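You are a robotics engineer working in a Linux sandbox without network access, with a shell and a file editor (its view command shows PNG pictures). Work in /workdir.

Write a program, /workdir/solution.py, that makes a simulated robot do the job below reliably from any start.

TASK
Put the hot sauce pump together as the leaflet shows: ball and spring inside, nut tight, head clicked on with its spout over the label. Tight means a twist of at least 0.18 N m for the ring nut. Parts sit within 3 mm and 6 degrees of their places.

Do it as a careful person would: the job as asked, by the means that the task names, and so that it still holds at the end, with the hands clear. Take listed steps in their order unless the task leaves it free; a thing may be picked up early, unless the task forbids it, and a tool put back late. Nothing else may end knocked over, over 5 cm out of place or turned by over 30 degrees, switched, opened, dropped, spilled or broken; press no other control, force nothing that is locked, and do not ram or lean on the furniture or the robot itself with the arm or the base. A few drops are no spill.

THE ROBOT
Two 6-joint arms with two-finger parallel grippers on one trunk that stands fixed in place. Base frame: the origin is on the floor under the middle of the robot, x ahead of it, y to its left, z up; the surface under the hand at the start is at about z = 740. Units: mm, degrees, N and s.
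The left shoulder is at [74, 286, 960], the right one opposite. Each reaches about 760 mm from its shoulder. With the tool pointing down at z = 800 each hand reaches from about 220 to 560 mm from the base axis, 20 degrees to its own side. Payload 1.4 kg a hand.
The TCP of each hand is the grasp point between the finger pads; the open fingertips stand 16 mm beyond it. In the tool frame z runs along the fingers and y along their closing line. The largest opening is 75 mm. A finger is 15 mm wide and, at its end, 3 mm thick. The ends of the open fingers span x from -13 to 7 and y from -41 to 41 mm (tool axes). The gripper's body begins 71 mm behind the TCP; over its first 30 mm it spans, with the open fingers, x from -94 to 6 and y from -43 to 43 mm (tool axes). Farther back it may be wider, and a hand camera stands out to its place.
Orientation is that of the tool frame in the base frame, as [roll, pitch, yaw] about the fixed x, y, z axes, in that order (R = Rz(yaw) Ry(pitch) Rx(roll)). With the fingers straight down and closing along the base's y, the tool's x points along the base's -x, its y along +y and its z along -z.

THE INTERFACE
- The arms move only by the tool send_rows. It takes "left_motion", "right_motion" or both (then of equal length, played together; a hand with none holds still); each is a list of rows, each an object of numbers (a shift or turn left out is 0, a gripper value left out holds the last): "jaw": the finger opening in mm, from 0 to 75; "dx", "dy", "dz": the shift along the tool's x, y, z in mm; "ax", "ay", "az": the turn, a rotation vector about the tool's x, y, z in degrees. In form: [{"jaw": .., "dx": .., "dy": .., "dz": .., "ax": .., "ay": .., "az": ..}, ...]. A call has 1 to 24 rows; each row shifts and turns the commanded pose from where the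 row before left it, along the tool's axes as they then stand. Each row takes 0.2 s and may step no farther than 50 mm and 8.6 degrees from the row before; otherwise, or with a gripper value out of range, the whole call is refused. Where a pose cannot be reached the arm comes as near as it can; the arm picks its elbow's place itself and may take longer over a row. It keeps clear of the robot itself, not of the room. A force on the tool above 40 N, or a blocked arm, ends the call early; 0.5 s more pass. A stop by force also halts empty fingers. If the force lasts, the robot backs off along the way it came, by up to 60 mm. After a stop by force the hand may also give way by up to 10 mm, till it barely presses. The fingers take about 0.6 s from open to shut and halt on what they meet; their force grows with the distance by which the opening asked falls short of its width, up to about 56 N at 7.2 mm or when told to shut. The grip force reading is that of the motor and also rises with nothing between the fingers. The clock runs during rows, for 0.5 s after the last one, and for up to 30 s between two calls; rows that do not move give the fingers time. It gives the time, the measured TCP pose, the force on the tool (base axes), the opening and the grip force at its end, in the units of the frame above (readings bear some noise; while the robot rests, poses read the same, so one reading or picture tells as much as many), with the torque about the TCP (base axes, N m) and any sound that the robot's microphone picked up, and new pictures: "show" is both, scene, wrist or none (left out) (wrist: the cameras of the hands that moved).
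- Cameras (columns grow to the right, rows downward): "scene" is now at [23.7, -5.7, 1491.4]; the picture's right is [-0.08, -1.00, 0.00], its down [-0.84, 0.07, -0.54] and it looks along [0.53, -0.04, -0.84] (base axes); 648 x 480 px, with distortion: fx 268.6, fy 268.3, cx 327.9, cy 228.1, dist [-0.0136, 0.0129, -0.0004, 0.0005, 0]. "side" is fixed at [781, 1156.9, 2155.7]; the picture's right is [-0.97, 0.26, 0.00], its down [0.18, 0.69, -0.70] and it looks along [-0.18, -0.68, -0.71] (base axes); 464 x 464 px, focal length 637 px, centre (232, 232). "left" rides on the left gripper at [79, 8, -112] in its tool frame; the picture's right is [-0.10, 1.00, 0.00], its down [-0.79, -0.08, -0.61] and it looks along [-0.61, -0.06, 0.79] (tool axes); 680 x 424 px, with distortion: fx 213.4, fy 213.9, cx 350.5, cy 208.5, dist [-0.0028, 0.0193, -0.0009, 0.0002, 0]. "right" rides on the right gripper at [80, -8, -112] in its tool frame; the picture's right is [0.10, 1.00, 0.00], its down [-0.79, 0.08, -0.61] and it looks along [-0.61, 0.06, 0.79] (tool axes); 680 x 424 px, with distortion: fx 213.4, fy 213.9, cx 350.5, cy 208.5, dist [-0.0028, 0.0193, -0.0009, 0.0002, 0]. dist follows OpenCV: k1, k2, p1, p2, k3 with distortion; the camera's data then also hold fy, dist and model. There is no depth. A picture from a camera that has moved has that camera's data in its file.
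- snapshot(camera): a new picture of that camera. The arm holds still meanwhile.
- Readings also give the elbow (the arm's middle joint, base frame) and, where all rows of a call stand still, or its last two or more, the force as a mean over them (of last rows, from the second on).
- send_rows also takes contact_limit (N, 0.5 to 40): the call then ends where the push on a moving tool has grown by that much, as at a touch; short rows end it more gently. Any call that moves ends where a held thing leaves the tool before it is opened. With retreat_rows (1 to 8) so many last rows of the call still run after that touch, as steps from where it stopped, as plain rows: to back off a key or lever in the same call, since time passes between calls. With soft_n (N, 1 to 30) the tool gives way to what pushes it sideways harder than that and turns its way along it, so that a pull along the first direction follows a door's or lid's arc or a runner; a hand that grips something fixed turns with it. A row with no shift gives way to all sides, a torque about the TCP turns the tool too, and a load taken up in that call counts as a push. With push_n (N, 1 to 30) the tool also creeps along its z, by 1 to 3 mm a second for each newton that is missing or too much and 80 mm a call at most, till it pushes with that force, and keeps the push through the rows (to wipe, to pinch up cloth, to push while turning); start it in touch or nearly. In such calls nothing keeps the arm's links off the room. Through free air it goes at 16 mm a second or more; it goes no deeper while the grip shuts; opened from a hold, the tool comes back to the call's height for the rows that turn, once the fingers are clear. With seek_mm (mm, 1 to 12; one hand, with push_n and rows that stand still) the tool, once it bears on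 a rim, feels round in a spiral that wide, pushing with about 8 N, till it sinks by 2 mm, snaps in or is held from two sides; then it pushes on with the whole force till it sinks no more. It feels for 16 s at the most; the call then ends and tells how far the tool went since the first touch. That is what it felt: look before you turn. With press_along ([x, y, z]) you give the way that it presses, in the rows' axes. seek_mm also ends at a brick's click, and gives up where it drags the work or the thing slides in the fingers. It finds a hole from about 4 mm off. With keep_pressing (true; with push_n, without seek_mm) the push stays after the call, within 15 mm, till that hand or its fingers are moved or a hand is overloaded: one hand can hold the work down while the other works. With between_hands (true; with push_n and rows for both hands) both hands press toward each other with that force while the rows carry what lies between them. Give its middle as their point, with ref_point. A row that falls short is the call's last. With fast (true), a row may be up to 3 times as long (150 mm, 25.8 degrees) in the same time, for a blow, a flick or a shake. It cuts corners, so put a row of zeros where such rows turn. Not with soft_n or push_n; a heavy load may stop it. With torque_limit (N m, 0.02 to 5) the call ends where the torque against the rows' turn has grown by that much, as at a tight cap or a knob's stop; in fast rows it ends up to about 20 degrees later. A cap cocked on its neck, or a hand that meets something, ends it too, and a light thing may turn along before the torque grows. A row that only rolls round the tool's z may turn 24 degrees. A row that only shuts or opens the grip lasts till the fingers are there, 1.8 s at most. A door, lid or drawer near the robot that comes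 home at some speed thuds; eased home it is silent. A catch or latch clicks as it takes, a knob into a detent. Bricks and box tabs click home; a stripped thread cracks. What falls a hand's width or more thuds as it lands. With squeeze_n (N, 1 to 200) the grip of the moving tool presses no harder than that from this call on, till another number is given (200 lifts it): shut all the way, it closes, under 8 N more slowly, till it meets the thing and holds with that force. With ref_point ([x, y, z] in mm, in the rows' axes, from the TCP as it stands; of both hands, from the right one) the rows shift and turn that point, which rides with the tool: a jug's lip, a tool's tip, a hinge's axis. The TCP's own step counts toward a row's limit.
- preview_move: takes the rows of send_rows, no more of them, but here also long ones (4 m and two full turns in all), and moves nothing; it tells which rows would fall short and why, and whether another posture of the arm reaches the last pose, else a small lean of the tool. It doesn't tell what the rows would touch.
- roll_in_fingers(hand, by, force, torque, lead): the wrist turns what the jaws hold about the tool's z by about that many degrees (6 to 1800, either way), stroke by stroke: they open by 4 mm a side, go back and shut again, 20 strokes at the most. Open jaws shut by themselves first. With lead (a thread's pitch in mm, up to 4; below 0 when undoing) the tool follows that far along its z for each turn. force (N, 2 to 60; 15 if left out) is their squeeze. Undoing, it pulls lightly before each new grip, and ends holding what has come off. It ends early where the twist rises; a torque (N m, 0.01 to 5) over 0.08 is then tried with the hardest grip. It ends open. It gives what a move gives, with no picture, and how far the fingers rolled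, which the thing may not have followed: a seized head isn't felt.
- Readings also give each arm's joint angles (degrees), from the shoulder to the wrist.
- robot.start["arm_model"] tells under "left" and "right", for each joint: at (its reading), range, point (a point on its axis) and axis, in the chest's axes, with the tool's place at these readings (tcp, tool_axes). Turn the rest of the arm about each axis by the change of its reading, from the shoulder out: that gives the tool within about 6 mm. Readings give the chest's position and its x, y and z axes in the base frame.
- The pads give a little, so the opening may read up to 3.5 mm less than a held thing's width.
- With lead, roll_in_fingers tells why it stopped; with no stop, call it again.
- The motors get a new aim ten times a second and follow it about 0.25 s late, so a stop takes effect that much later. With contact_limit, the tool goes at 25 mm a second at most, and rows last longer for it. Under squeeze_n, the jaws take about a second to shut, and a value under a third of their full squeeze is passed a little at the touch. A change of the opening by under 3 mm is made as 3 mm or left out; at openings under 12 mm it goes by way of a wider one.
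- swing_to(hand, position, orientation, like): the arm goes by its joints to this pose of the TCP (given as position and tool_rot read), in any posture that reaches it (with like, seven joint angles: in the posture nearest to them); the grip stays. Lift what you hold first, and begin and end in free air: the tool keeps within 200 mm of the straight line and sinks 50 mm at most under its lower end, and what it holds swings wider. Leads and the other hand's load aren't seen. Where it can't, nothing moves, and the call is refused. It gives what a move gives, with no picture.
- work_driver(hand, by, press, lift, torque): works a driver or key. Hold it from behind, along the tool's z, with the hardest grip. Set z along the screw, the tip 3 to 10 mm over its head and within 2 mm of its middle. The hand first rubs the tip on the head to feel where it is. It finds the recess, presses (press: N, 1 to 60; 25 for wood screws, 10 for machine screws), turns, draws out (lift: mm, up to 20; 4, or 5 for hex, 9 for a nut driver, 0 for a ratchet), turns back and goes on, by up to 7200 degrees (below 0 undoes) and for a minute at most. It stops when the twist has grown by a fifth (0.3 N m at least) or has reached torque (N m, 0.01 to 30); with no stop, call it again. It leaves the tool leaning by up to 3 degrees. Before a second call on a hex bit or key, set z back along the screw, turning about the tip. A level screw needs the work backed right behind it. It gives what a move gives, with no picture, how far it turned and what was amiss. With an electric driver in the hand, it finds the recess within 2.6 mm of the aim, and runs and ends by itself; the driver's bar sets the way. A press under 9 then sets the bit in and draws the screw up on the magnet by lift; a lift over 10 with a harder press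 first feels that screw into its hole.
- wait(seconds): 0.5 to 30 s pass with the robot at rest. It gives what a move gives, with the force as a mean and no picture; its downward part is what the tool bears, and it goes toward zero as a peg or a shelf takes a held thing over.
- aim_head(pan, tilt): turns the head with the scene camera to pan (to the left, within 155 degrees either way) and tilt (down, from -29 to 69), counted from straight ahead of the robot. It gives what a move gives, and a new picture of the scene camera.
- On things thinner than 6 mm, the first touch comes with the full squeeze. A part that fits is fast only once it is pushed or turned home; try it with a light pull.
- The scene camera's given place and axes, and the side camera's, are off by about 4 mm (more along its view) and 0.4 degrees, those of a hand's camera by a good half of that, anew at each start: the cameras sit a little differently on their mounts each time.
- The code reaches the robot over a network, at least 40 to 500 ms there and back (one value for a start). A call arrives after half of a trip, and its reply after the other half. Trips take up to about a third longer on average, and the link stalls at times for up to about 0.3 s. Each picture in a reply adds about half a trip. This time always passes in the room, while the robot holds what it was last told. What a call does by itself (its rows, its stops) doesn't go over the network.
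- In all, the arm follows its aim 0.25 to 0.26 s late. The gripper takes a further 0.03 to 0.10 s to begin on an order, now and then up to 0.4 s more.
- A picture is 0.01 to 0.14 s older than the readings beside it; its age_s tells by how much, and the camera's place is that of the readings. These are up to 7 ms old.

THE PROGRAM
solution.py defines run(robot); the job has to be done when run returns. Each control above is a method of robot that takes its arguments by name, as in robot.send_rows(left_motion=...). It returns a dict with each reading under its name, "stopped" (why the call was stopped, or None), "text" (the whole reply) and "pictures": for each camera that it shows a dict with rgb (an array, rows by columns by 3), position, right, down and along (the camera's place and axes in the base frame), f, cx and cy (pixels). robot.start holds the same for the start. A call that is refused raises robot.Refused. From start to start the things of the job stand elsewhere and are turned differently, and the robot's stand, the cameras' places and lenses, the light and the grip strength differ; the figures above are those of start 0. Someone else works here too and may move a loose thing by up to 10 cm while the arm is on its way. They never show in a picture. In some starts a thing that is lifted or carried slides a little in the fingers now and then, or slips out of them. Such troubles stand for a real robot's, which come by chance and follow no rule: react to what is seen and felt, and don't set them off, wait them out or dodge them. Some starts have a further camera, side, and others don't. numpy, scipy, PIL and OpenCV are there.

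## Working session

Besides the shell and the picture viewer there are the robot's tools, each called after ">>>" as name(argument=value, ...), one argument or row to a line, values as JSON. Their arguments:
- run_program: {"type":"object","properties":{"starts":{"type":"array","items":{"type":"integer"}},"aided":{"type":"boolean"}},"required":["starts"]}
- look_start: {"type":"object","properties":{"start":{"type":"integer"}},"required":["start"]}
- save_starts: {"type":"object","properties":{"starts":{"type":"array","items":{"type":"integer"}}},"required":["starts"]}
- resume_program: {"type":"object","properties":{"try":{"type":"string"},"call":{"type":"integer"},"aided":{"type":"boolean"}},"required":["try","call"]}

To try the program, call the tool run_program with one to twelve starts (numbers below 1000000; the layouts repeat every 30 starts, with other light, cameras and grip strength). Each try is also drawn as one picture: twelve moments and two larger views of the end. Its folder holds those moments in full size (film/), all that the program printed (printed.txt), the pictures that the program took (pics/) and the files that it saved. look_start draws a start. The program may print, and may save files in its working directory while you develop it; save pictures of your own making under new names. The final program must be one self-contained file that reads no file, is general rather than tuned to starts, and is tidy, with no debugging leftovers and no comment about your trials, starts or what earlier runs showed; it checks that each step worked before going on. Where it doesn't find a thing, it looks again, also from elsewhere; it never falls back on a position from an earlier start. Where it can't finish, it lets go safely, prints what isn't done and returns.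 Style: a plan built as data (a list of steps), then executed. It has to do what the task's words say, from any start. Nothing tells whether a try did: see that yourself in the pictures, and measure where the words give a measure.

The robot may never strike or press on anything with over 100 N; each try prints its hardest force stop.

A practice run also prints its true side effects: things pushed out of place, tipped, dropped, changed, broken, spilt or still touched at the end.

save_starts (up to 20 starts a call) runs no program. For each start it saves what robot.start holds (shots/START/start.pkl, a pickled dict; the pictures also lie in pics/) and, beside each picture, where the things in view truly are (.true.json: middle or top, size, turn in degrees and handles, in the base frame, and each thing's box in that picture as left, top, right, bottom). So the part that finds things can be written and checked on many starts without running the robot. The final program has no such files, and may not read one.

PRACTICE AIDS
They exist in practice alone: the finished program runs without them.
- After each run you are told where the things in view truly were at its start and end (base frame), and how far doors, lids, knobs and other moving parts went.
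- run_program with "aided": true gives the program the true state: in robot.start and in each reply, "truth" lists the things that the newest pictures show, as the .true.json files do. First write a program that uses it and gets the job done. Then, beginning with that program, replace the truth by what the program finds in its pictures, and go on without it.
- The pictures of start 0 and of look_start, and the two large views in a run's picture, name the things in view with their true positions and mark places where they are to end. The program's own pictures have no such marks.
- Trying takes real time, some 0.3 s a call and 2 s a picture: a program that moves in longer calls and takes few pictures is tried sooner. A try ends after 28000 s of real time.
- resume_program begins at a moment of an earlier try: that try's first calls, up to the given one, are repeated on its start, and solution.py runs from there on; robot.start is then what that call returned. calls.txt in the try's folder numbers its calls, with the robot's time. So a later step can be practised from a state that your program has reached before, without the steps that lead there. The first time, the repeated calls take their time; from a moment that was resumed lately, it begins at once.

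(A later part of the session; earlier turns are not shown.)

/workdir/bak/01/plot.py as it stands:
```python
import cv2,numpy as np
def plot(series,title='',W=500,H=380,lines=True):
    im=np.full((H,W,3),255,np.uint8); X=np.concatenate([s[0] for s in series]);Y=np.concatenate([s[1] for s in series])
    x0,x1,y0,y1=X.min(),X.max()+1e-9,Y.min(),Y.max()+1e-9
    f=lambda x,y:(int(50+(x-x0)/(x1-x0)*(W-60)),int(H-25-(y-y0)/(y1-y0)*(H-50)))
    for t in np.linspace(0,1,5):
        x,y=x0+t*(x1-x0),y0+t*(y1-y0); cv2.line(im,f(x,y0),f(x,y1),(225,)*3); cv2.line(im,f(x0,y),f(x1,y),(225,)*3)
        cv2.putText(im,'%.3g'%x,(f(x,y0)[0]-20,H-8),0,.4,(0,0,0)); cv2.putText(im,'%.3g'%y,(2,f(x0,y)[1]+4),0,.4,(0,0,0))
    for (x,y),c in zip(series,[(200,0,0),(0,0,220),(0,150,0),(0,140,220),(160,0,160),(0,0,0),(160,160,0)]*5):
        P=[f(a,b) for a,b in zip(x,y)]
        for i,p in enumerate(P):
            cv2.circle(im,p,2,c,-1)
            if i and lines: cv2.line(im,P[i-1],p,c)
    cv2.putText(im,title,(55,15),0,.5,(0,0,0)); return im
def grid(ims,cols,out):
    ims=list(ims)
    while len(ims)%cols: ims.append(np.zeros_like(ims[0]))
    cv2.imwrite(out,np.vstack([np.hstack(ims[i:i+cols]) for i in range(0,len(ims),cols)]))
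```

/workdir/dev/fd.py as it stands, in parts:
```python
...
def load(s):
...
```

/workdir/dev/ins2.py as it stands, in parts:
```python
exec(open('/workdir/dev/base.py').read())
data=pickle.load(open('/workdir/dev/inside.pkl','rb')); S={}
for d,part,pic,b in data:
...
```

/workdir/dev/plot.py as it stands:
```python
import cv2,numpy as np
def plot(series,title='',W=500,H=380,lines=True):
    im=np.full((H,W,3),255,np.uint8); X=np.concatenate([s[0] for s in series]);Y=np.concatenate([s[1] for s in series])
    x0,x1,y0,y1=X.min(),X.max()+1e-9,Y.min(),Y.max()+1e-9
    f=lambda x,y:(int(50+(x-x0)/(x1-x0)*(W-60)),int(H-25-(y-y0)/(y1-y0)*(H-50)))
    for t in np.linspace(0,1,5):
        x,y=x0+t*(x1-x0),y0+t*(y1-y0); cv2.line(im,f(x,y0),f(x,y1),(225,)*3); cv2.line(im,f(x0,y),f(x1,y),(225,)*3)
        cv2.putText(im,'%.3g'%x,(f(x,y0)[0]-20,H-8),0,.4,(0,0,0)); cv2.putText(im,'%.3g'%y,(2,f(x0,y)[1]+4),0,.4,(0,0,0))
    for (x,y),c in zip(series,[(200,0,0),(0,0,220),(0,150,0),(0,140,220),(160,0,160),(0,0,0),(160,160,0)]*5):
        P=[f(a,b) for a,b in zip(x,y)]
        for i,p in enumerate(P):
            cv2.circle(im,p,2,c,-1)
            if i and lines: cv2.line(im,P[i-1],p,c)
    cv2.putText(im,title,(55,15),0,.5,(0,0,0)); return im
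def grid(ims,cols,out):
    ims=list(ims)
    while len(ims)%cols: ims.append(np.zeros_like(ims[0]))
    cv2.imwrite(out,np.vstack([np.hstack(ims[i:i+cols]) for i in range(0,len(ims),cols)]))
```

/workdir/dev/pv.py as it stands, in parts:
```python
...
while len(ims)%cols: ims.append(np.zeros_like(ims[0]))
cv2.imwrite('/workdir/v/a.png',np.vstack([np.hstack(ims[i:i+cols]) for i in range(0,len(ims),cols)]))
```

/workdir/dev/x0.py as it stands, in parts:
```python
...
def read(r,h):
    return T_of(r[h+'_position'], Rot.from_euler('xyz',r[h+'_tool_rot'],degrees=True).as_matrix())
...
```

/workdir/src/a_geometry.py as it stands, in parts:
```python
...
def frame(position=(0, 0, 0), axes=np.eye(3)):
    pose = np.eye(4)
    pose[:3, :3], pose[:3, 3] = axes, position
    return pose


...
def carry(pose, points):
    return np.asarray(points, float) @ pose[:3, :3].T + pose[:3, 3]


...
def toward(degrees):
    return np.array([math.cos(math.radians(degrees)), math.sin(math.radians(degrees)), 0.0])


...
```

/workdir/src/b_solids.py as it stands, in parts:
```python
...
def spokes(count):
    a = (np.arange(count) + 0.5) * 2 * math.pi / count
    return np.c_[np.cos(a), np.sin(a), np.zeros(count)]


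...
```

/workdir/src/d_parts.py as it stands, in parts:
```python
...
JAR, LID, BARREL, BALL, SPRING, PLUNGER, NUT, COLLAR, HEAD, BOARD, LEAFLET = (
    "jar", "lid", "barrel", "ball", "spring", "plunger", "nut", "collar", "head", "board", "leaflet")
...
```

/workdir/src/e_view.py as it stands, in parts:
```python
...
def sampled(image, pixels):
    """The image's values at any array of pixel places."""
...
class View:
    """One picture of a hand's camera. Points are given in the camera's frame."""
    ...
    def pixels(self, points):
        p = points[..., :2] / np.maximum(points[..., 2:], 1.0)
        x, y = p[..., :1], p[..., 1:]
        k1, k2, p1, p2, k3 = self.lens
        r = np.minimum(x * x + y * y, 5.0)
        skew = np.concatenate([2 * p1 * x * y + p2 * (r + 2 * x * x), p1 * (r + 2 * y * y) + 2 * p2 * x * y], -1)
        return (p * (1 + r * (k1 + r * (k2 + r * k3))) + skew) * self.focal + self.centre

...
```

```bash
cd /workdir && cat src/j_find.py; cat src/l_handling.py
```

```text
# --------------------------------------------------------------------------- finding things
# Each picture's cue is laid over level slices above the table and averaged with the other pictures'.
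# Where a slice shows the thing's cross-section, its edges are fitted to tell whether it is really there.

CELL = 3.0
GROUND = np.stack(np.meshgrid(*[np.arange(low, high, CELL) for low, high in WORK_AREA.T], [TABLE], indexing="ij"), -1)[:, :, 0]
SEARCH_RANGE = 680.0
LEAFLET_FROM = 560.0
LEAFLET_YAWS = np.arange(-125, -55, 2.5)


def cue_image(view, cue, table_colour):
    red, green, blue = np.moveaxis(view.colour / table_colour + 0.05, -1, 0)
    if cue == "dark":
        return step_up(-np.maximum.reduce([red, green, blue]), -0.72, 0.1)
    if cue == "white":
        return step_up(np.minimum.reduce([red, green, blue]), 1.22, 0.1)
    if cue == "red":
        return step_up(1 - green / red, 0.3, 0.1) * step_up(blue / green, 0.8, 0.1)
    if cue == "blue":
        return step_up(1 - red / blue, 0.25, 0.1)
    if cue == "bench":
        return np.maximum(step_up(1 - blue / red, 0.2, 0.08), step_up(1 - np.maximum(red, blue) / green, 0.1, 0.05))
    texture, pale = step_up(view.texture(1.2), 0.55, 0.3), view.colour.min(2) + 20
    if cue == "glint":
        glint = step_up(pale / cv2.morphologyEx(pale, cv2.MORPH_OPEN, disc(13)), 1.13, 0.07)
        return texture * cv2.dilate(glint * step_up(red / blue, 0.78, 0.08) * step_up(green / red, 0.8, 0.08), disc(3))
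    if cue == "pale":
        patch = step_up(pale / cv2.morphologyEx(pale, cv2.MORPH_OPEN, np.ones((55, 55))), 1.17, 0.07)
        return np.maximum(texture, patch * cue_image(view, "white", table_colour))
    return texture


def poses_in(name, stance):
    """The poses in which a thing may rest over the origin in a stance."""
    yaws = np.arange(0, 360, 15) if stance.tilt % 180 and name != HEAD else np.arange(0, KINDS[name].symmetry or 1, 7.5)
    return [frame(axes=turn(yaw * Z)) @ stance_pose(name, stance) for yaw in (LEAFLET_YAWS if name == LEAFLET else yaws)]


def cross_section(name, pose, level):
    """Weights that compare a slice's cells within the thing with those around it."""
    kind = KINDS[name]
    reach = int((max(kind.radius, kind.height / 2 * is_fallen(pose)) + 24) / CELL)
    cells = CELL * np.stack(np.mgrid[-reach:reach + 1, -reach:reach + 1], -1)
    shape = Shape(kind.shape.solids[:1]) if name in BULKY else kind.shape
    outside = shape.distance(carry(inverse(pose), np.dstack([cells, np.full(cells.shape[:2], level)])))
    within, around = outside < 1, (outside > 7) & (outside < 17)
    return (within / within.sum()).astype(np.float32), (around / around.sum()).astype(np.float32)


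def slice_at(cells, evidence):
    """The share of the pictures that show the cue, and that show a bench, at each cell."""
    sums = np.tile((0.02, 0.0, 0.1), cells.shape[:2] + (1,))
    for view, back, images in evidence:
        ahead = carry(back, cells)
        distance = np.linalg.norm(ahead, axis=-1)
        seen = (distance < SEARCH_RANGE) & (ahead[..., 2] > 0.42 * distance)
        values = sampled(images, view.pixels(ahead[seen]))
        values[:, :2] *= values[:, 2:]
        sums[seen] += values * nearness(distance[seen])[:, None]
    return (sums[..., :2] / sums[..., 2:]).astype(np.float32)


def nearness(distance):
    return (400 / np.maximum(distance, 240)) ** 2


@dataclass
class Shot:
    hand: str
    joints: np.ndarray
    view: View


@dataclass
class Candidate:
    pose: np.ndarray
    match: float        # how well the slices show it
    score: float = 0.0  # how well its edges fit
    spread: tuple = ON_TABLE
    misled: int = 0     # how often the fingers have gone there in vain

    def rating(self):
        doubts = 0.12 * self.misled + 0.08 * (self.spread is PROPPED)
        return self.score * min(self.match / 0.27, 1) + 0.25 * self.match - doubts


def distinct(name, a, b):
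    """Whether two poses of a thing differ by more than a fit would make up."""
    kind = KINDS[name]
    step = gap(a @ frame(kind.height / 2 * Z), b @ frame(kind.height / 2 * Z))
    turned = max(abs(wrap(step[5], kind.symmetry)) if kind.symmetry else 0, angle_between(a[:3, 2], b[:3, 2]))
    return norm(np.r_[step[:3] / 22, turned / 45]) > 1


class Finder:
    def __init__(self, world):
        self.world = world
        self.misses = {name: [] for name in KINDS}      # the poses at which the fingers have not found each thing

    def floors(self, name):
        """The cells of each level surface on which a thing may stand, and which of them are free."""
        world = self.world
        others = world.standing()
        raised = -world.nodes[JAR].pose[2, 3] if world.nodes[JAR].parent == name else 0.0
        bare = GROUND[..., 0] > LEAFLET_FROM if name == LEAFLET else world.within_table(GROUND) > -8
        floors = [(GROUND + raised * Z, bare)]
        for other in others:
            if KINDS[other].plate and name not in BULKY:
                pose = world.pose(other)
                i, j = np.maximum((pose[:2, 3] - 130 - WORK_AREA[0]) // CELL, 0).astype(int)
                cells = GROUND[i:i + 87, j:j + 87] + (pose[2, 3] + KINDS[other].plate - TABLE) * Z
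                floors.append((cells, KINDS[other].shape.solids[0].across(carry(inverse(pose), cells)) < 4))
        for cells, free in floors:
            for other in others:
                free &= KINDS[other].shape.distance(carry(inverse(world.pose(other)), cells + 7 * Z)) > 3.5
        return floors

    def unexplained(self, shot, cue):
        """The part of a picture that shows neither the gripper nor anything known, flat tops apart."""
        world, free = self.world, shot.view.free.copy()
        for name in world.known():
            pose, kind = inverse(world.camera_at(shot)) @ world.pose(name), KINDS[name]
            for solid in kind.shape.solids[:1 if name == BOARD else None]:
                ahead = carry(pose, Shape([solid]).edges(inverse(pose)[:3, 3], 6.0)[0])
                ahead = ahead[(ahead[:, 2] > 20) & (np.linalg.norm(ahead[:, :2], axis=1) < 6 * ahead[:, 2])]
                if len(ahead) > 2:
                    hull = cv2.convexHull(np.round(shot.view.pixels(ahead)).astype(np.int32))
                    cv2.polylines(free, [hull], True, 0, 1 if cue == "glint" and name != JAR else 9)
                    if not (kind.plate and solid is kind.shape.solids[0] and cue != kind.cue):
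                        cv2.fillConvexPoly(free, hull, 0)
        return free

    def evidence(self, shots, cue):
        """For each picture: its view, the base frame in its camera's, and the images of the cue, of the benches
        beside the table and of what is unexplained."""
        found = []
        for shot in shots:
            table_colour = self.table_colour(shot)
            images = [cue_image(shot.view, key, table_colour) for key in (cue, "bench")] + [self.unexplained(shot, cue)]
            found.append((shot.view, inverse(self.world.camera_at(shot)), np.dstack(images).astype(np.float32)))
        return found

    def table_colour(self, shot):
        ahead = carry(inverse(self.world.camera_at(shot)), GROUND[20:160:6, 30:-30:6])
        pixels = shot.view.pixels(ahead[shot.view.shows(ahead)])
        return np.median(sampled(shot.view.colour, pixels) if len(pixels) > 20 else shot.view.colour[:200].reshape(-1, 3), 0)

    def table_corners(self, shots):
        """The work area, cut back to the table where the pictures show floor or benches in it."""
        off = slice_at(GROUND, self.evidence(shots, "dark")).max(-1)
        x, y, ((near, right), (far, left)) = GROUND[:, 0, 0], GROUND[0, :, 1], WORK_AREA
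        x = x[(np.median(off[:, np.abs(y) < 400], 1) > 0.3) & (x < 400)]
        y = y[np.median(off[np.abs(GROUND[:, 0, 0] - 450) < 130], 0) > 0.5]
        return np.array([(x.max(initial=near), y[y < -280].max(initial=right)), (far, y[y > 280].min(initial=left))])

    def guesses(self, name, shots, middle, radius):
        """The likeliest poses of a thing within the radius of a place: in each stance, or showing only its foot."""
        evidence, peaks = self.evidence(shots, KINDS[name].cue), {}
        stances = [stance for stance in KINDS[name].stances if stance.levels]
        for cells, free in self.floors(name):
            free &= np.linalg.norm((cells - middle)[..., :2], axis=-1) < radius
            slices = {z: slice_at(cells + z * Z, evidence) for z in {z for stance in stances for z in stance.levels}}
            for stance, pose in ((stance, pose) for stance in stances for pose in poses_in(name, stance)):
                sections = [cross_section(name, pose, level) for level in stance.levels]
                matches = [cv2.filter2D(slices[z][..., 0], -1, a - b) for z, (a, b) in zip(stance.levels, sections)]
                on_bench = cv2.filter2D(slices[stance.levels[0]][..., 1], -1, sections[0][1])
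                sorts = {stance.tilt: np.mean(matches, 0)} | ({"foot": matches[0]} if len(matches) > 1 else {})
                for sort, match in sorts.items():
                    match = free * (match - on_bench)
                    tops = (match == ndimage.maximum_filter(match, 9)) & (match > max(0.6 * match.max(), 0.12))
                    peaks.setdefault(sort, []).extend(Candidate(frame(cells[i, j]) @ pose, match[i, j])
                                                      for i, j in np.argwhere(tops[4:-4, 4:-4]) + 4)
        found = []
        for group in peaks.values():
            group.sort(key=lambda peak: -peak.match)
            room = len(found) + 4
            for peak in group:
                if len(found) < room and peak.match > 0.65 * group[0].match:
                    if all(distinct(name, peak.pose, other.pose) for other in found):
                        found.append(peak)
        return found

    def fitted(self, name, pose, spread, shots, most):
        """The mean score of a thing in the pictures that show it best, and a copy of the world with it fitted to them.
        A single picture counts for half."""
        world = copy.deepcopy(self.world)
        world.put(name, pose, spread)
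        kind, ranked, scores, weights = KINDS[name], [], [], []
        for shot in shots:
            ahead = inverse(world.camera_at(shot)) @ pose
            if norm(ahead[:3, 3]) < SEARCH_RANGE:
                world.revisit(shot)
                share = edges_in(shot.view, kind.shape, ahead, world.blockers(camera_of(shot.hand), name), 6.0).share
                ranked.append((share ** 2 * nearness(norm(ahead[:3, 3])), shot))
        for weight, shot in sorted(ranked, key=lambda entry: -entry[0])[:most]:
            if weight > 0.08:
                world.revisit(shot)
                fit = world.fit(shot.view, shot.hand, name)
                weight = min(weight, fit.edges.share ** 2 * nearness(norm(fit.pose[:3, 3]))) if fit.score else weight
                if fit.score > GOOD_FIT:
                    world.absorb(shot.hand, name, fit)
                scores.append(fit.score)
                weights.append(weight)
        for hand in HANDS:
            world.revisit(Shot(hand, self.world.joints[hand], None))
        return np.dot(scores, weights) / (sum(weights) + 0.05) * min(len(scores) / 2, 1), world

    def rated(self, name, guess, shots, most=4):
        score, world = self.fitted(name, guess.pose, guess.spread, shots, most)
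        pose = world.pose(name)
        misled = sum(not distinct(name, pose, miss) for miss in self.misses[name])
        return replace(guess, pose=pose, score=score + stance_of(name, pose).handicap, misled=misled)

    def candidates(self, name, shots, middle, radius):
        """The poses at which the pictures may show a thing that is not known, the best first."""
        found = [self.rated(name, guess, shots) for guess in self.guesses(name, shots, middle, radius)]
        return sorted(found, key=Candidate.rating, reverse=True)

    def reconsidered(self, name, found, shots):
        """The best of some doubtful candidates, each tried again shifted, and propped up on something."""
        variants = []
        for candidate, way in itertools.product(found, (X, Y, -X, -Y)):
            variants.append(replace(candidate, pose=moved(candidate.pose, 15 * way)))
            if name not in (BALL, JAR, BOARD):
                variants.append(replace(candidate, pose=nudged(candidate.pose, np.r_[9 * Z, 10 * way]), spread=PROPPED))
        variants = sorted((self.rated(name, variant, shots) for variant in variants), key=Candidate.rating)
        return max(found + [self.rated(name, variant, shots, 12) for variant in variants[-3:]], key=Candidate.rating)

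    def accept(self, name, candidate, shots):
        self.world.adopt(self.fitted(name, candidate.pose, candidate.spread, shots, 12)[1])

    def label_vote(self, shots):
        """Above zero if the pictures show the label on the side of the jar where it is expected, or none opposite."""
        vote = 0.0
        for side in (1, -1):
            red, weight = 0.0, 0.0
            for shot in shots:
                pose = inverse(self.world.camera_at(shot)) @ self.world.pose(JAR)
                ahead = carry(pose, LABEL * (side, side, 1))
                facing = side * pose[:3, 1] @ unit(ahead.mean(0))
                seen = shot.view.shows(ahead)
                if facing > 0.1 and seen.sum() > 6:
                    image = cue_image(shot.view, "red", self.table_colour(shot))
                    red += facing * sampled(image, shot.view.pixels(ahead[seen])).sum() / len(seen)
                    weight += facing * seen.mean()
            vote += side * (red - 0.2 * weight) / max(weight, 1.0)
        return vote


# --------------------------------------------------------------------------- taking, carrying and putting down

IN_HAND = (0.8, 0.25, 0.8, 0.6, 1.5, 1.0)
PUT_DOWN = (3.0, 3.0, 0.15, 0.1, 0.1, 3.0)
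DRAGGED = (15.0, 15.0, 0.15, 0.1, 0.1, 6.0)
PICK_TOLERANCE = (1.8, 2.5, 1.6)
JAR_FRICTION = 6.0
LOW_VIEW = 33.0         # with the tool leaning more than this, its camera sees things nearly edge on


def first_in_reach(hand, poses):
    return next((pose for pose in poses if room_in_joints(posture_for(hand, pose)) > 0), poses[-1])


def raised(hand, pose):
    return first_in_reach(hand, [moved(pose, rise * Z) for rise in (80, 65, 50, 30, 0)])


class Handler(Scout):
    def __init__(self, robot):
        super().__init__(robot)
        self.pinch = dict.fromkeys(HANDS)

    def expect(self, hand, name):
        """Make sure that the latest picture, or one from close by, shows a thing where it should be."""
        start = self.rig.target(hand)
        others = [start @ frame((12, 0, -10)), raised(hand, start @ frame((0, 10, -15)))]
        while self.eyes.scores.get(name, 0) <= GOOD_FIT:
            if not others:
                self.give_lost(name)
            self.settle(hand, others.pop(0), fade=6)

    def give_lost(self, name):
        if self.world.nodes[name].parent is None:
            self.lose(name)
        raise Trouble(f"the {name} is not where it was")

    def holds(self, hand):
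        pinch = self.pinch[hand]
        return pinch is not None and max(pinch.width - 5, 0.4 * pinch.width) < self.rig.width(hand) < pinch.width + 3.5

    def close_on(self, name, move):
        """Bring the open fingers round a thing, watching it, and shut them."""
        hand, rig, world = move.hand, self.rig, self.world

        def tool(back=0.0):
            return world.pose(name) @ move.grip @ frame(-back * Z)

        self.planner.failed.append((hand, tool()))
        rig.set_jaw(hand, wide_opening(move.pinch))
        self.go_to(hand, raised(hand, tool(HOVER)) if lean_of(tool()) > LOW_VIEW else tool(HOVER))
        self.expect(hand, name)
        for back in (HOVER, HOVER / 2):
            if norm(gap(rig.target(hand), tool(back))[:3]) > 15:
                if self.settle(hand, tool(back), fade=10).get(name, 1) < GLIMPSE:
                    self.expect(hand, name)
                    self.settle(hand, tool(back), fade=10)
        for attempt in range(6):
            scores = self.settle(hand, tool(), shake=0.9)
            miss = carry(inverse(world.pose(hand)), tool()[:3, 3])
            self.note("pick miss", miss)
            if scores.get(name, 1) < GLIMPSE:
                self.give_lost(name)
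            off = (np.abs(miss) / PICK_TOLERANCE).max() / (1 + 0.15 * attempt + (name == JAR))
            if off < 1:
                break
        if off > 2:
            raise Trouble(f"the fingers do not get round the {name}")
        self.pinch[hand] = move.pinch
        rig.set_jaw(hand, 0, squeeze_n=move.pinch.squeeze)
        rig.hold(hand, 2)
        self.note("grip", rig.width(hand), rig.reply[hand + "_grip_force"])
        if not self.holds(hand):
            self.doubt(name)
            raise Trouble(f"the fingers did not close on the {name}")
        self.planner.failed.pop()

    def pick(self, name, move):
        hand, world = move.hand, self.world
        self.close_on(name, move)
        pose, tool = world.pose(name), world.pose(hand)
        off_middle = carry(inverse(tool) @ pose, move.pinch.point())[1]
        world.put(name, moved(pose, -off_middle * tool[:3, 1]), IN_HAND, hand)
        self.lift(hand, name)

    def lift(self, hand, name):
        """Raise the held thing straight up, until it is clear of all that it was in or on."""
        world, foot = self.world, self.world.pose(name)[:3, 3]
        tops = [world.pose(other)[2, 3] + KINDS[other].height for other in world.standing()
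                if norm(flat(world.pose(other)[:3, 3] - foot)) < 20]
        rise = max([LIFT] + [top + 15 - foot[2] for top in tops])
        poses = [moved(self.rig.target(hand), share * rise * Z) for share in np.linspace(1, 0, 11)]
        self.settle(hand, first_in_reach(hand, poses), pace=4, fade=6)
        self.check_hold(hand, name)

    def check_hold(self, hand, name):
        if not self.holds(hand):
            raise Trouble(f"the {name} slipped out of the fingers")

    def shows_held(self, hand, name):
        """Tell whether the latest picture shows how the held thing sits in the fingers."""
        for slack in (0.0, 1.5):
            strict = self.world.cov.copy()
            self.world.slacken(name, slack)
            self.eyes.track(hand, name, closely=True)
            if self.eyes.scores.get(name, 0) > GOOD_FIT or name == BALL:
                return True
            self.world.cov = strict
        return False

    def inspect(self, hand, name, tool, looks):
        """Look at the held thing from places near a tool pose, and so many times at the jar; tells whether that was seen."""
        rim, held_seen, jar_seen = carry(self.world.pose(JAR), RIM), False, 0

        def jar_hidden(pose):
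            return 60 * max(0.45 - self.visible(hand, pose, rim).mean(), 0)

        for vantage in self.planner.vantages(hand, name, tool, jar_hidden):
            jar_seen += self.go_to(hand, vantage).get(self.world.root(JAR), 0) > GOOD_FIT
            self.check_hold(hand, name)
            held_seen = held_seen or self.shows_held(hand, name)
            if held_seen and jar_seen >= looks:
                break
        if not held_seen:
            raise Trouble(f"the {name} has slid in the fingers")
        return jar_seen > 0

    def tool_for(self, name, goal):
        """The tool pose that brings the held thing to the goal."""
        return goal @ inverse(self.world.nodes[name].pose)

    def miss(self, name, goal):
        return gap(self.world.pose(name), goal)

    def withdraw(self, hand):
        """Draw the hand back along its fingers, or else straight up, and look."""
        start = self.rig.target(hand)
        ways = [start @ frame(-share * HOVER * Z) for share in (1, 0.6)] + [moved(start, 0.6 * HOVER * Z), start]
        self.rig.trim[hand] = np.zeros(6)
        return self.settle(hand, first_in_reach(hand, ways), pace=5, fade=4, shake=0.8)

    def let_go(self, hand, name, pose, spread, parent=None):
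        """Open the fingers, draw back, and tell whether the thing is seen at this pose."""
        opening = wide_opening(self.pinch[hand])
        self.rig.set_jaw(hand, min(self.pinch[hand].width + 8, opening))
        self.rig.set_jaw(hand, opening)
        self.pinch[hand] = None
        self.world.put(name, pose, spread, parent)
        return self.withdraw(hand).get(name, 0) > GOOD_FIT

    def set_down(self, hand, name, goal):
        def above(height):
            return moved(goal, height * Z)

        self.go_to(hand, self.tool_for(name, above(LIFT - 5)))
        self.check_hold(hand, name)
        self.eyes.track(hand, name, closely=True)
        self.settle(hand, self.tool_for(name, above(7)), fade=10)
        depth = 0.5
        for _ in range(2):
            self.rig.ease(hand, self.tool_for(name, above(-depth)), pace=2, shake=0.7, fade=6, show="wrist")
            self.eyes.study(hand)
            self.note("set down", self.miss(name, goal))
            if self.miss(name, goal)[2] < 2:
                break
            depth += self.miss(name, goal)[2]
        if not self.let_go(hand, name, at_rest(name, moved(goal, flat(self.miss(name, goal)))), PUT_DOWN):
            self.expect(hand, name)

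    def relay(self, name, hands, **options):
        """Stand a thing at a free place near these hands."""
        move = self.planner.relay(name, hands, **options)
        if not move.hand:
            move = self.planner.daring().relay(name, hands, **options)
        if not move.hand:
            self.doubt(name)
            raise Trouble(f"neither hand can move the {name}")
        self.note("relay", name, move.hand, move.cost, move.goal()[:2, 3], angle_between(move.grip[:3, 2], -Z))
        self.pick(name, move)
        self.set_down(move.hand, name, move.goal())

    def drag_jar(self, end):
        """Slide the jar toward a place, as far as one grip on its wall takes it."""
        rig, world, move = self.rig, self.world, self.planner.best_drag(end)
        if not move.hand:
            raise Trouble("neither hand can reach the jar")
        hand = move.hand
        self.note("drag", hand, move.cost, move.grip[:3, 3], angle_between(move.grip[:3, 2], -Z), move.goal()[:2, 3])
        self.close_on(JAR, move)
        start, grip = world.pose(hand), inverse(world.pose(hand)) @ world.pose(JAR)
        way = flat(move.goal()[:3, 3] - world.pose(JAR)[:3, 3])
        count, lag = math.ceil(norm(way) / 45), np.zeros(3)
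        for step in range(1, count + 2):
            pose = moved(start, min(step / count, 1) * way)
            try:
                rig.ease(hand, pose, pace=5, shake=0.6, fade=2, force=JAR_FRICTION * unit(way) + 0.2 * lag)
            except Trouble:
                rig.anchor(hand)
                break
            behind = gap(pose, world.pose(hand))[:3]
            self.note("dragged", gap(pose, world.pose(hand)), lag, rig.reply[hand + "_wrist_force"])
            lag = np.clip(lag + behind, (-90, -90, -10), (90, 90, 10))
            if (step == count and norm(behind) < 15) or norm(behind) > 45 or norm(lag) > 80 or not self.holds(hand):
                break
        world.put(JAR, on_table(world.pose(hand) @ grip), DRAGGED)
        rig.goal[hand] = world.posture(hand)
        rig.ease(hand, rig.target(hand), fade=8)
        if not self.let_go(hand, JAR, on_table(world.pose(hand) @ grip), DRAGGED):
            self.expect(hand, JAR)

    def fetch_jar(self):
        """Bring the jar to where an arm can stand over it; parts in its way are stood aside first."""
        for _ in range(12):
            self.locate_all()
            stops, blocking = self.planner.jar_path()
            self.note("jar path", np.array(stops)[:, :2].tolist(), blocking)
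            ahead = [stop for stop in stops if norm(stop - self.world.pose(JAR)[:3, 3]) > 20]
            if not ahead:
                return
            if blocking:
                self.relay(blocking[0], HANDS, reserved=self.planner.lane(stops))
            else:
                self.drag_jar(ahead[0])
        raise Trouble("the jar does not come within reach")

    def put_back(self, hand, name):
        """Try to stand what a hand holds at a free place; tells whether it is out of the hand and known."""
        for _ in range(2):
            if self.world.held_by(hand) and self.holds(hand):
                try:
                    self.rig.anchor(hand)
                    self.lift(hand, name)
                    self.set_down(hand, name, self.planner.resting_place(hand, name))
                    return True
                except Trouble as trouble:
                    print(f"putting the {name} back: {trouble}")
        return False

    def recover(self):
        """After trouble: put down what is still held, and take the hands out of the way."""
        for hand in HANDS:
            self.rig.hold(hand)
            if not self.put_back(hand, self.world.held_by(hand)) and not self.is_parked(hand):
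                if self.world.held_by(hand):
                    self.lose(self.world.held_by(hand))
                if self.pinch[hand]:
                    self.rig.set_jaw(hand, max(wide_opening(self.pinch[hand]), self.rig.width(hand) + 8))
                self.pinch[hand] = None
                self.withdraw(hand)
                self.rig.anchor(hand)
```

```bash
cd /workdir && cat > dev/ins3.py <<'EOF'
exec(open('/workdir/dev/base.py').read())
data=pickle.load(open('/workdir/dev/inside.pkl','rb')); S={}
ims={}
for d,part,pic,b in data:
    v=View(pic)
    ring=lambda r,z,im=v.colour,n=24:sampled(im,v.pixels(carry(b,r*spokes(n)+z*Z))).reshape(n,-1).mean(1)
    wall=ring(14.2,70).mean()
    S.setdefault(d,{})[part]=(ring(11.5,29).mean()/wall,np.percentile(ring(11.5,29),25)/wall,wall)
    u=v.pixels(carry(b,np.array([[0,0,50.]])))[0]
    k=3.5;M=np.array([[k,0,100-k*u[0]],[0,k,100-k*u[1]]]); im=cv2.warpAffine(pic['rgb'][...,::-1].copy(),M,(200,200),flags=cv2.INTER_CUBIC)
    im=(255*(im/255.)**.7).astype(np.uint8); cv2.putText(im,'%s %.2f'%(d[-8:],S[d][part][0]),(3,14),0,.45,(0,255,255)); ims.setdefault(d,{})[part]=im
for d,x in S.items():
    if len(x)==2: print(d,np.round(x[BALL],2),np.round(x[SPRING],2),'%.2f'%(x[SPRING][0]/x[BALL][0]))
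L=[np.vstack([x[BALL],x[SPRING]]) for d,x in ims.items() if len(x)==2]
L=L[:16]
cv2.imwrite('/workdir/v/a.png',np.vstack([np.hstack(L[:8]),np.hstack(L[8:16])]))
EOF
python dev/ins3.py 2>&1 | tail -50; cat runs/050_start1007/printed.txt | head -30
```

```text
/031_start77 [  0.52   0.27 106.21] [ 0.64  0.59 99.09] 1.23
/031_start79 [ 0.41  0.24 82.22] [ 0.66  0.5  88.81] 1.61
/031_start81 [ 0.39  0.2  70.4 ] [ 0.62  0.45 82.98] 1.60
/031_start82 [  0.52   0.29 128.34] [  0.64   0.48 103.78] 1.25
/031_start83 [ 0.36  0.22 78.78] [ 0.74  0.55 82.78] 2.07
/031_start86 [  0.38   0.26 102.59] [  0.72   0.61 104.46] 1.88
040_start106 [  0.41   0.25 103.2 ] [ 0.63  0.49 81.84] 1.56
040_start109 [  0.4    0.26 100.72] [ 0.69  0.52 92.65] 1.73
040_start110 [ 0.42  0.23 90.74] [ 0.77  0.64 83.96] 1.85
040_start111 [  0.39   0.25 103.43] [ 0.67  0.6  90.48] 1.69
040_start117 [ 0.41  0.25 75.13] [ 0.76  0.66 78.27] 1.85
040_start118 [ 0.44  0.27 92.86] [ 0.74  0.66 79.82] 1.69
043_start112 [ 0.45  0.23 70.25] [ 0.63  0.47 58.81] 1.38
043_start113 [ 0.38  0.23 77.4 ] [ 0.65  0.59 69.05] 1.70
043_start114 [  0.43   0.3  149.09] [  0.59   0.46 127.31] 1.36
043_start115 [  0.77   0.33 128.03] [  0.9    0.7  104.69] 1.17
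043_start136 [  0.4    0.25 102.69] [  0.68   0.57 101.73] 1.72
043_start147 [ 0.41  0.24 78.25] [ 0.6   0.36 70.3 ] 1.46
044_start125 [ 0.48  0.25 97.19] [ 0.66  0.45 95.38] 1.39
044_start126 [ 0.48  0.25 86.72] [ 0.61  0.43 76.83] 1.26
044_start133 [ 0.45  0.25 84.79] [ 0.73  0.54 76.69] 1.61
044_start135 [  0.43   0.27 102.05] [ 0.59  0.41 99.46] 1.38
044_start138 [ 0.37  0.24 81.35] [ 0.66  0.48 76.52] 1.79
044_start145 [ 0.49  0.22 90.83] [ 0.68  0.55 82.07] 1.39
046_start150 [ 0.48  0.29 99.71] [ 0.72  0.56 96.65] 1.50
046_start151 [ 0.41  0.25 91.64] [ 0.71  0.6  74.83] 1.74
046_start152 [ 0.26  0.19 84.42] [ 0.72  0.62 75.85] 2.73
046_start160 [ 0.42  0.24 78.05] [ 0.71  0.58 89.7 ] 1.69
046_start179 [ 0.56  0.26 93.53] [ 0.73  0.62 78.72] 1.32
048_start153 [ 0.48  0.24 84.02] [ 0.65  0.54 78.08] 1.37
048_start154 [ 0.4   0.26 81.22] [ 0.74  0.63 69.71] 1.86
048_start158 [ 0.46  0.25 85.72] [ 0.78  0.65 77.84] 1.68
048_start159 [ 0.37  0.23 71.31] [ 0.76  0.67 66.49] 2.07
048_start161 [ 0.4   0.27 95.16] [ 0.67  0.58 68.9 ] 1.66
048_start162 [ 0.41  0.24 84.31] [ 0.69  0.55 85.52] 1.70
049_start164 [  0.45   0.27 106.23] [ 0.77  0.69 95.18] 1.70
049_start167 [ 0.48  0.24 88.18] [ 0.7   0.53 78.33] 1.45
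049_start169 [ 0.44  0.27 86.37] [ 0.65  0.57 80.03] 1.48
049_start170 [ 0.46  0.26 96.62] [ 0.67  0.49 87.62] 1.45
049_start171 [ 0.37  0.24 87.36] [ 0.63  0.42 76.51] 1.70
049_start176 [  0.4    0.27 112.15] [ 0.66  0.47 99.73] 1.66
1003 [ 0.53  0.33 88.67] [ 0.62  0.47 77.25] 1.17
1007 [ 0.45  0.21 83.74] [ 0.69  0.47 70.  ] 1.53
1012 [ 0.59  0.32 88.63] [ 0.62  0.48 82.71] 1.04
1018 [  0.53   0.32 105.4 ] [ 0.59  0.34 99.46] 1.12
1021 [ 0.42  0.25 91.5 ] [ 0.73  0.69 82.95] 1.72
1026 [ 0.49  0.27 86.71] [ 0.7   0.6  73.76] 1.41
put the lid on the jar: the left arm stopped: stopped in row 11 (left hand): the held thing left the tool; the commanded pose is now the measured one
put the spring into the barrel: the spring does not show at its place
put the spring into the barrel: the fingers did not close on the spring
put the spring into the barrel: the spring is not where it was
The pump is together.
```

View /workdir/v/a.png

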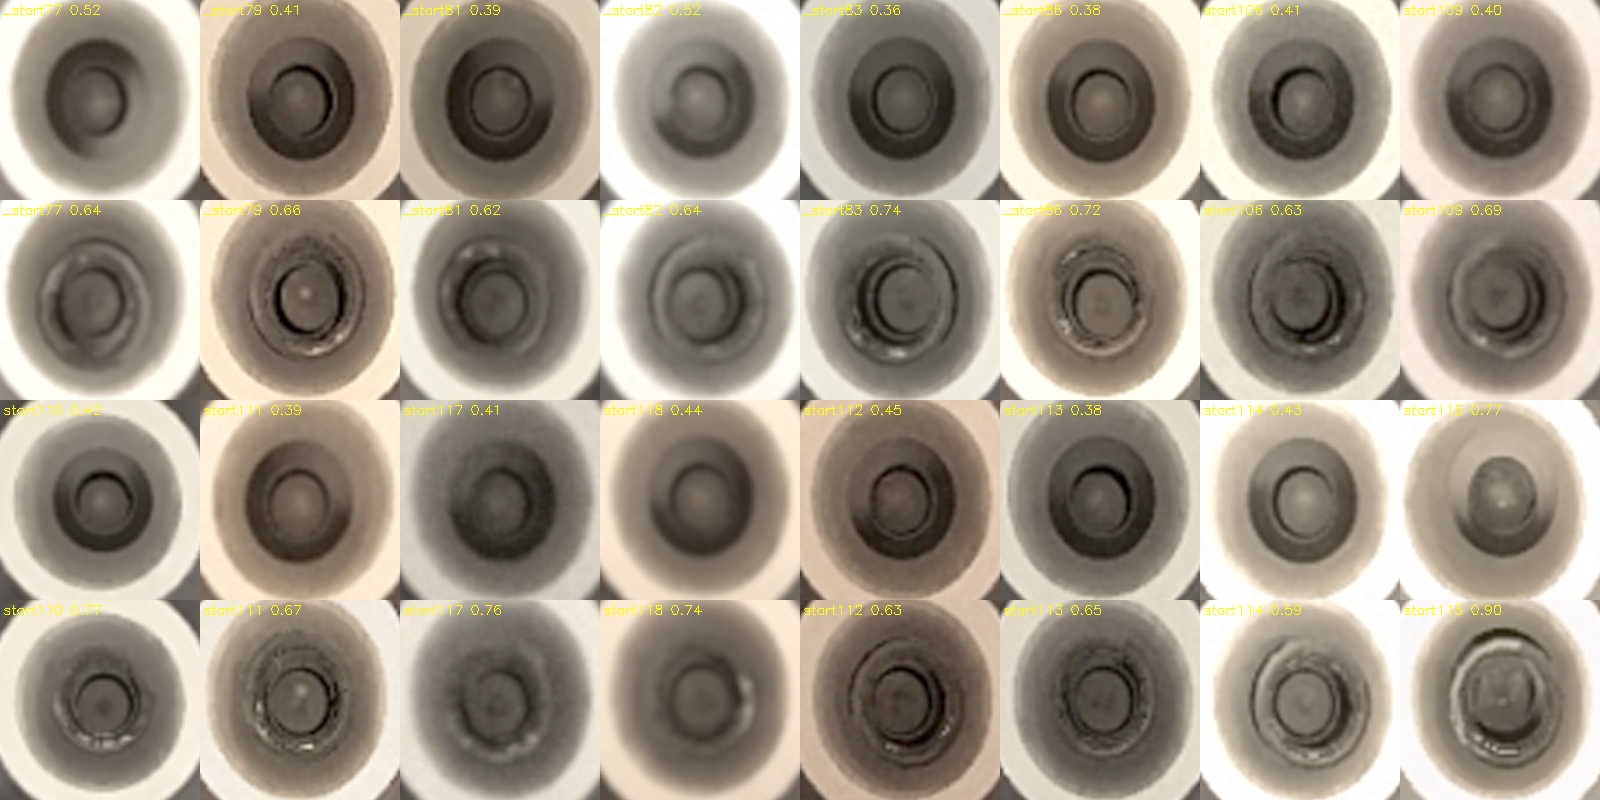

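```bash
cd /workdir && cat > dev/ins4.py <<'EOF'
exec(open('/workdir/dev/base.py').read())
data=pickle.load(open('/workdir/dev/inside.pkl','rb')); S={}
rng=np.random.default_rng(0)
for d,part,pic,b0 in data:
    v=View(pic)
    for t in range(9):
        b=b0@frame(0*Z if t==0 else 1.5*toward(45*t))
        ring=lambda r,z,n=24:sampled(v.colour,v.pixels(carry(b,r*spokes(n)+z*Z))).reshape(n,-1).mean(1)
        wall=ring(14.2,70); ball=ring(3,18).mean()
        st={'ring':ring(11.5,29).mean()/wall.mean()}
        for nm,rs in (('b1',(9,10,11,12)),('b2',(10,11,12)),('b3',(10.5,11.5,12.5)),('b4',(11.5,))):
          band=np.mean([ring(r,29) for r in rs],0)
          for w in (5,9,13):
            sm=ndimage.uniform_filter1d(band,w,mode='wrap')
            st['%s w%d wall'%(nm,w)]=sm.min()/wall.mean()
            st['%s w%d ball'%(nm,w)]=sm.min()/ball
            st['%s w%d wmin'%(nm,w)]=sm.min()/ndimage.uniform_filter1d(wall,w,mode='wrap').min()
            st['%s w%d ratio'%(nm,w)]=(sm/ndimage.uniform_filter1d(wall,w,mode='wrap')).min()
        for k,x in st.items(): S.setdefault(k,{}).setdefault((part,t>0),[]).append(float(x))
R=[]
for k,x in S.items():
    a,b,A,B=[np.array(x[p,t]) for t in (False,True) for p in (BALL,SPRING)]
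    ths=np.linspace(0.1,1.2,221); err=[((np.r_[a,A]>t).mean()+(np.r_[b,B]<=t).mean()) for t in ths]
    R.append((min(err),'%-14s exact: absent<=%.2f present>=%.2f | shifted: absent<=%.2f present>=%.2f  thr %.2f err %.3f  med %.2f %.2f'%(k,a.max(),b.min(),A.max(),B.min(),ths[np.argmin(err)],min(err),np.median(a),np.median(b))))
for r in sorted(R)[:14]+[r for r in R if r[1].startswith('ring')]: print(r[1])
EOF
python dev/ins4.py 2>&1 | tail -20
```

```text
b3 w13 ratio   exact: absent<=0.53 present>=0.46 | shifted: absent<=0.58 present>=0.42  thr 0.44 err 0.032  med 0.29 0.56
b3 w13 wmin    exact: absent<=0.53 present>=0.46 | shifted: absent<=0.58 present>=0.46  thr 0.45 err 0.032  med 0.29 0.64
b2 w13 wall    exact: absent<=0.46 present>=0.38 | shifted: absent<=0.49 present>=0.36  thr 0.36 err 0.036  med 0.28 0.53
b2 w13 wmin    exact: absent<=0.51 present>=0.41 | shifted: absent<=0.58 present>=0.40  thr 0.44 err 0.039  med 0.30 0.59
b4 w13 ratio   exact: absent<=0.50 present>=0.44 | shifted: absent<=0.57 present>=0.41  thr 0.43 err 0.039  med 0.27 0.56
b4 w13 wmin    exact: absent<=0.50 present>=0.44 | shifted: absent<=0.57 present>=0.44  thr 0.43 err 0.039  med 0.28 0.65
b2 w13 ratio   exact: absent<=0.51 present>=0.40 | shifted: absent<=0.58 present>=0.38  thr 0.40 err 0.048  med 0.29 0.53
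b3 w13 wall    exact: absent<=0.48 present>=0.41 | shifted: absent<=0.54 present>=0.39  thr 0.39 err 0.048  med 0.27 0.58
b4 w13 wall    exact: absent<=0.45 present>=0.40 | shifted: absent<=0.53 present>=0.37  thr 0.38 err 0.050  med 0.26 0.58
b1 w13 wall    exact: absent<=0.46 present>=0.37 | shifted: absent<=0.49 present>=0.34  thr 0.37 err 0.050  med 0.30 0.49
b1 w13 wmin    exact: absent<=0.51 present>=0.41 | shifted: absent<=0.58 present>=0.38  thr 0.43 err 0.054  med 0.32 0.56
b3 w9 wmin     exact: absent<=0.41 present>=0.36 | shifted: absent<=0.53 present>=0.36  thr 0.41 err 0.070  med 0.29 0.61
b1 w13 ratio   exact: absent<=0.50 present>=0.38 | shifted: absent<=0.58 present>=0.36  thr 0.42 err 0.086  med 0.32 0.50
b2 w13 ball    exact: absent<=0.66 present>=0.56 | shifted: absent<=0.78 present>=0.54  thr 0.58 err 0.086  med 0.42 0.81
ring           exact: absent<=0.77 present>=0.59 | shifted: absent<=0.80 present>=0.51  thr 0.56 err 0.122  med 0.43 0.68
```

```bash
cd /workdir && cat > dev/ins5.py <<'EOF'
exec(open('/workdir/dev/base.py').read())
data=pickle.load(open('/workdir/dev/inside.pkl','rb')); S={}
for d,part,pic,b0 in data:
    v=View(pic)
    for s in (0,1.5,3,5):
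      for t in range(8 if s else 1):
        b=b0@frame(s*toward(45*t))
        ring=lambda r,z,n=24:sampled(v.colour,v.pixels(carry(b,r*spokes(n)+z*Z))).reshape(n,-1).mean(1)
        dark=lambda r,z:ndimage.uniform_filter1d(ring(r,z),13,mode='wrap').min()
        for k,x in dict(ball_old=ring(3,18).mean()/ring(14.2,70).mean(),ball_new=dark(3,18)/dark(14.2,70),sp_old=ring(11.5,29).mean()/ring(14.2,70).mean(),sp_new=dark(11.5,29)/dark(14.2,70)).items():
            S.setdefault((k,part,s),[]).append(x)
for k in sorted(S):
    if not (k[0].startswith('ball') and k[1]==SPRING): print(k,np.round(np.percentile(S[k],[0,2,10,50,90,98,100]),2))
EOF
python dev/ins5.py 2>&1 | tail -30; grep -h "inside" runs/04[3-9]*/out.txt | awk '{print $(NF-2), $(NF-1)}' | sort | awk '{printf "%s %.2f; ", $1, $2}'; echo; ls runs/050_start1007; sed -n 1,400p runs/050_start1007/calls.txt | sed -n '215,232p' | cut -c1-200
```

```text
('ball_new', 'ball', 0) [0.46 0.56 0.64 0.69 0.71 0.73 0.73]
('ball_new', 'ball', 1.5) [0.42 0.5  0.59 0.65 0.69 0.72 0.78]
('ball_new', 'ball', 3) [0.37 0.41 0.49 0.6  0.66 0.7  0.76]
('ball_new', 'ball', 5) [0.28 0.33 0.42 0.57 0.74 0.83 0.94]
('ball_old', 'ball', 0) [0.53 0.6  0.64 0.66 0.68 0.71 0.71]
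('ball_old', 'ball', 1.5) [0.43 0.54 0.6  0.64 0.67 0.68 0.71]
('ball_old', 'ball', 3) [0.31 0.45 0.5  0.57 0.61 0.64 0.66]
('ball_old', 'ball', 5) [0.24 0.31 0.36 0.42 0.47 0.53 0.6 ]
('sp_new', 'ball', 0) [0.2  0.22 0.24 0.28 0.33 0.4  0.5 ]
('sp_new', 'ball', 1.5) [0.22 0.23 0.26 0.32 0.39 0.51 0.57]
('sp_new', 'ball', 3) [0.28 0.35 0.39 0.45 0.51 0.58 0.67]
('sp_new', 'ball', 5) [0.34 0.4  0.46 0.59 0.68 0.73 0.86]
('sp_new', 'spring', 0) [0.44 0.48 0.51 0.65 0.74 0.78 0.79]
('sp_new', 'spring', 1.5) [0.44 0.47 0.51 0.63 0.74 0.79 0.83]
('sp_new', 'spring', 3) [0.44 0.5  0.55 0.64 0.73 0.79 0.93]
('sp_new', 'spring', 5) [0.47 0.53 0.58 0.66 0.76 0.81 0.87]
('sp_old', 'ball', 0) [0.26 0.35 0.37 0.43 0.53 0.6  0.77]
('sp_old', 'ball', 1.5) [0.26 0.35 0.39 0.46 0.54 0.65 0.8 ]
('sp_old', 'ball', 3) [0.38 0.43 0.46 0.52 0.58 0.63 0.75]
('sp_old', 'ball', 5) [0.4  0.42 0.45 0.51 0.56 0.62 0.7 ]
('sp_old', 'spring', 0) [0.59 0.59 0.62 0.68 0.76 0.78 0.9 ]
('sp_old', 'spring', 1.5) [0.51 0.53 0.57 0.66 0.73 0.78 0.9 ]
('sp_old', 'spring', 3) [0.46 0.5  0.53 0.58 0.66 0.71 0.79]
('sp_old', 'spring', 5) [0.41 0.43 0.45 0.5  0.54 0.58 0.65]
ball 0.64; ball 0.65; ball 0.65; ball 0.65; ball 0.65; ball 0.66; ball 0.66; ball 0.66; ball 0.66; ball 0.66; ball 0.66; ball 0.66; ball 0.66; ball 0.66; ball 0.67; ball 0.67; ball 0.67; ball 0.67; ball 0.67; ball 0.67; ball 0.67; ball 0.68; ball 0.68; ball 0.68; ball 0.68; ball 0.69; ball 0.70; ball 0.71; ball 0.71; spring 0.56; spring 0.59; spring 0.60; spring 0.61; spring 0.61; spring 0.63; spring 0.63; spring 0.64; spring 0.64; spring 0.65; spring 0.65; spring 0.65; spring 0.67; spring 0.67; spring 0.67; spring 0.67; spring 0.70; spring 0.71; spring 0.71; spring 0.72; spring 0.72; spring 0.72; spring 0.72; spring 0.74; spring 0.74; spring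 0.75; spring 0.76; spring 0.78; spring 0.90; 
calls.txt
film
film.png
pics
printed.txt
solution.py
215 703.7 s send_rows
216 705.8 s send_rows
217 708.6 s send_rows
218 710.7 s send_rows
219 713.5 s send_rows
220 715.6 s send_rows
221 718.2 s send_rows
222 721.3 s send_rows
223 730.1 s send_rows
224 733.2 s send_rows
225 736.2 s send_rows
226 738.9 s send_rows
227 746.3 s send_rows
228 749.2 s send_rows
229 750.2 s swing_to
230 753.1 s send_rows
231 759.0 s send_rows
232 760.0 s send_rows
```

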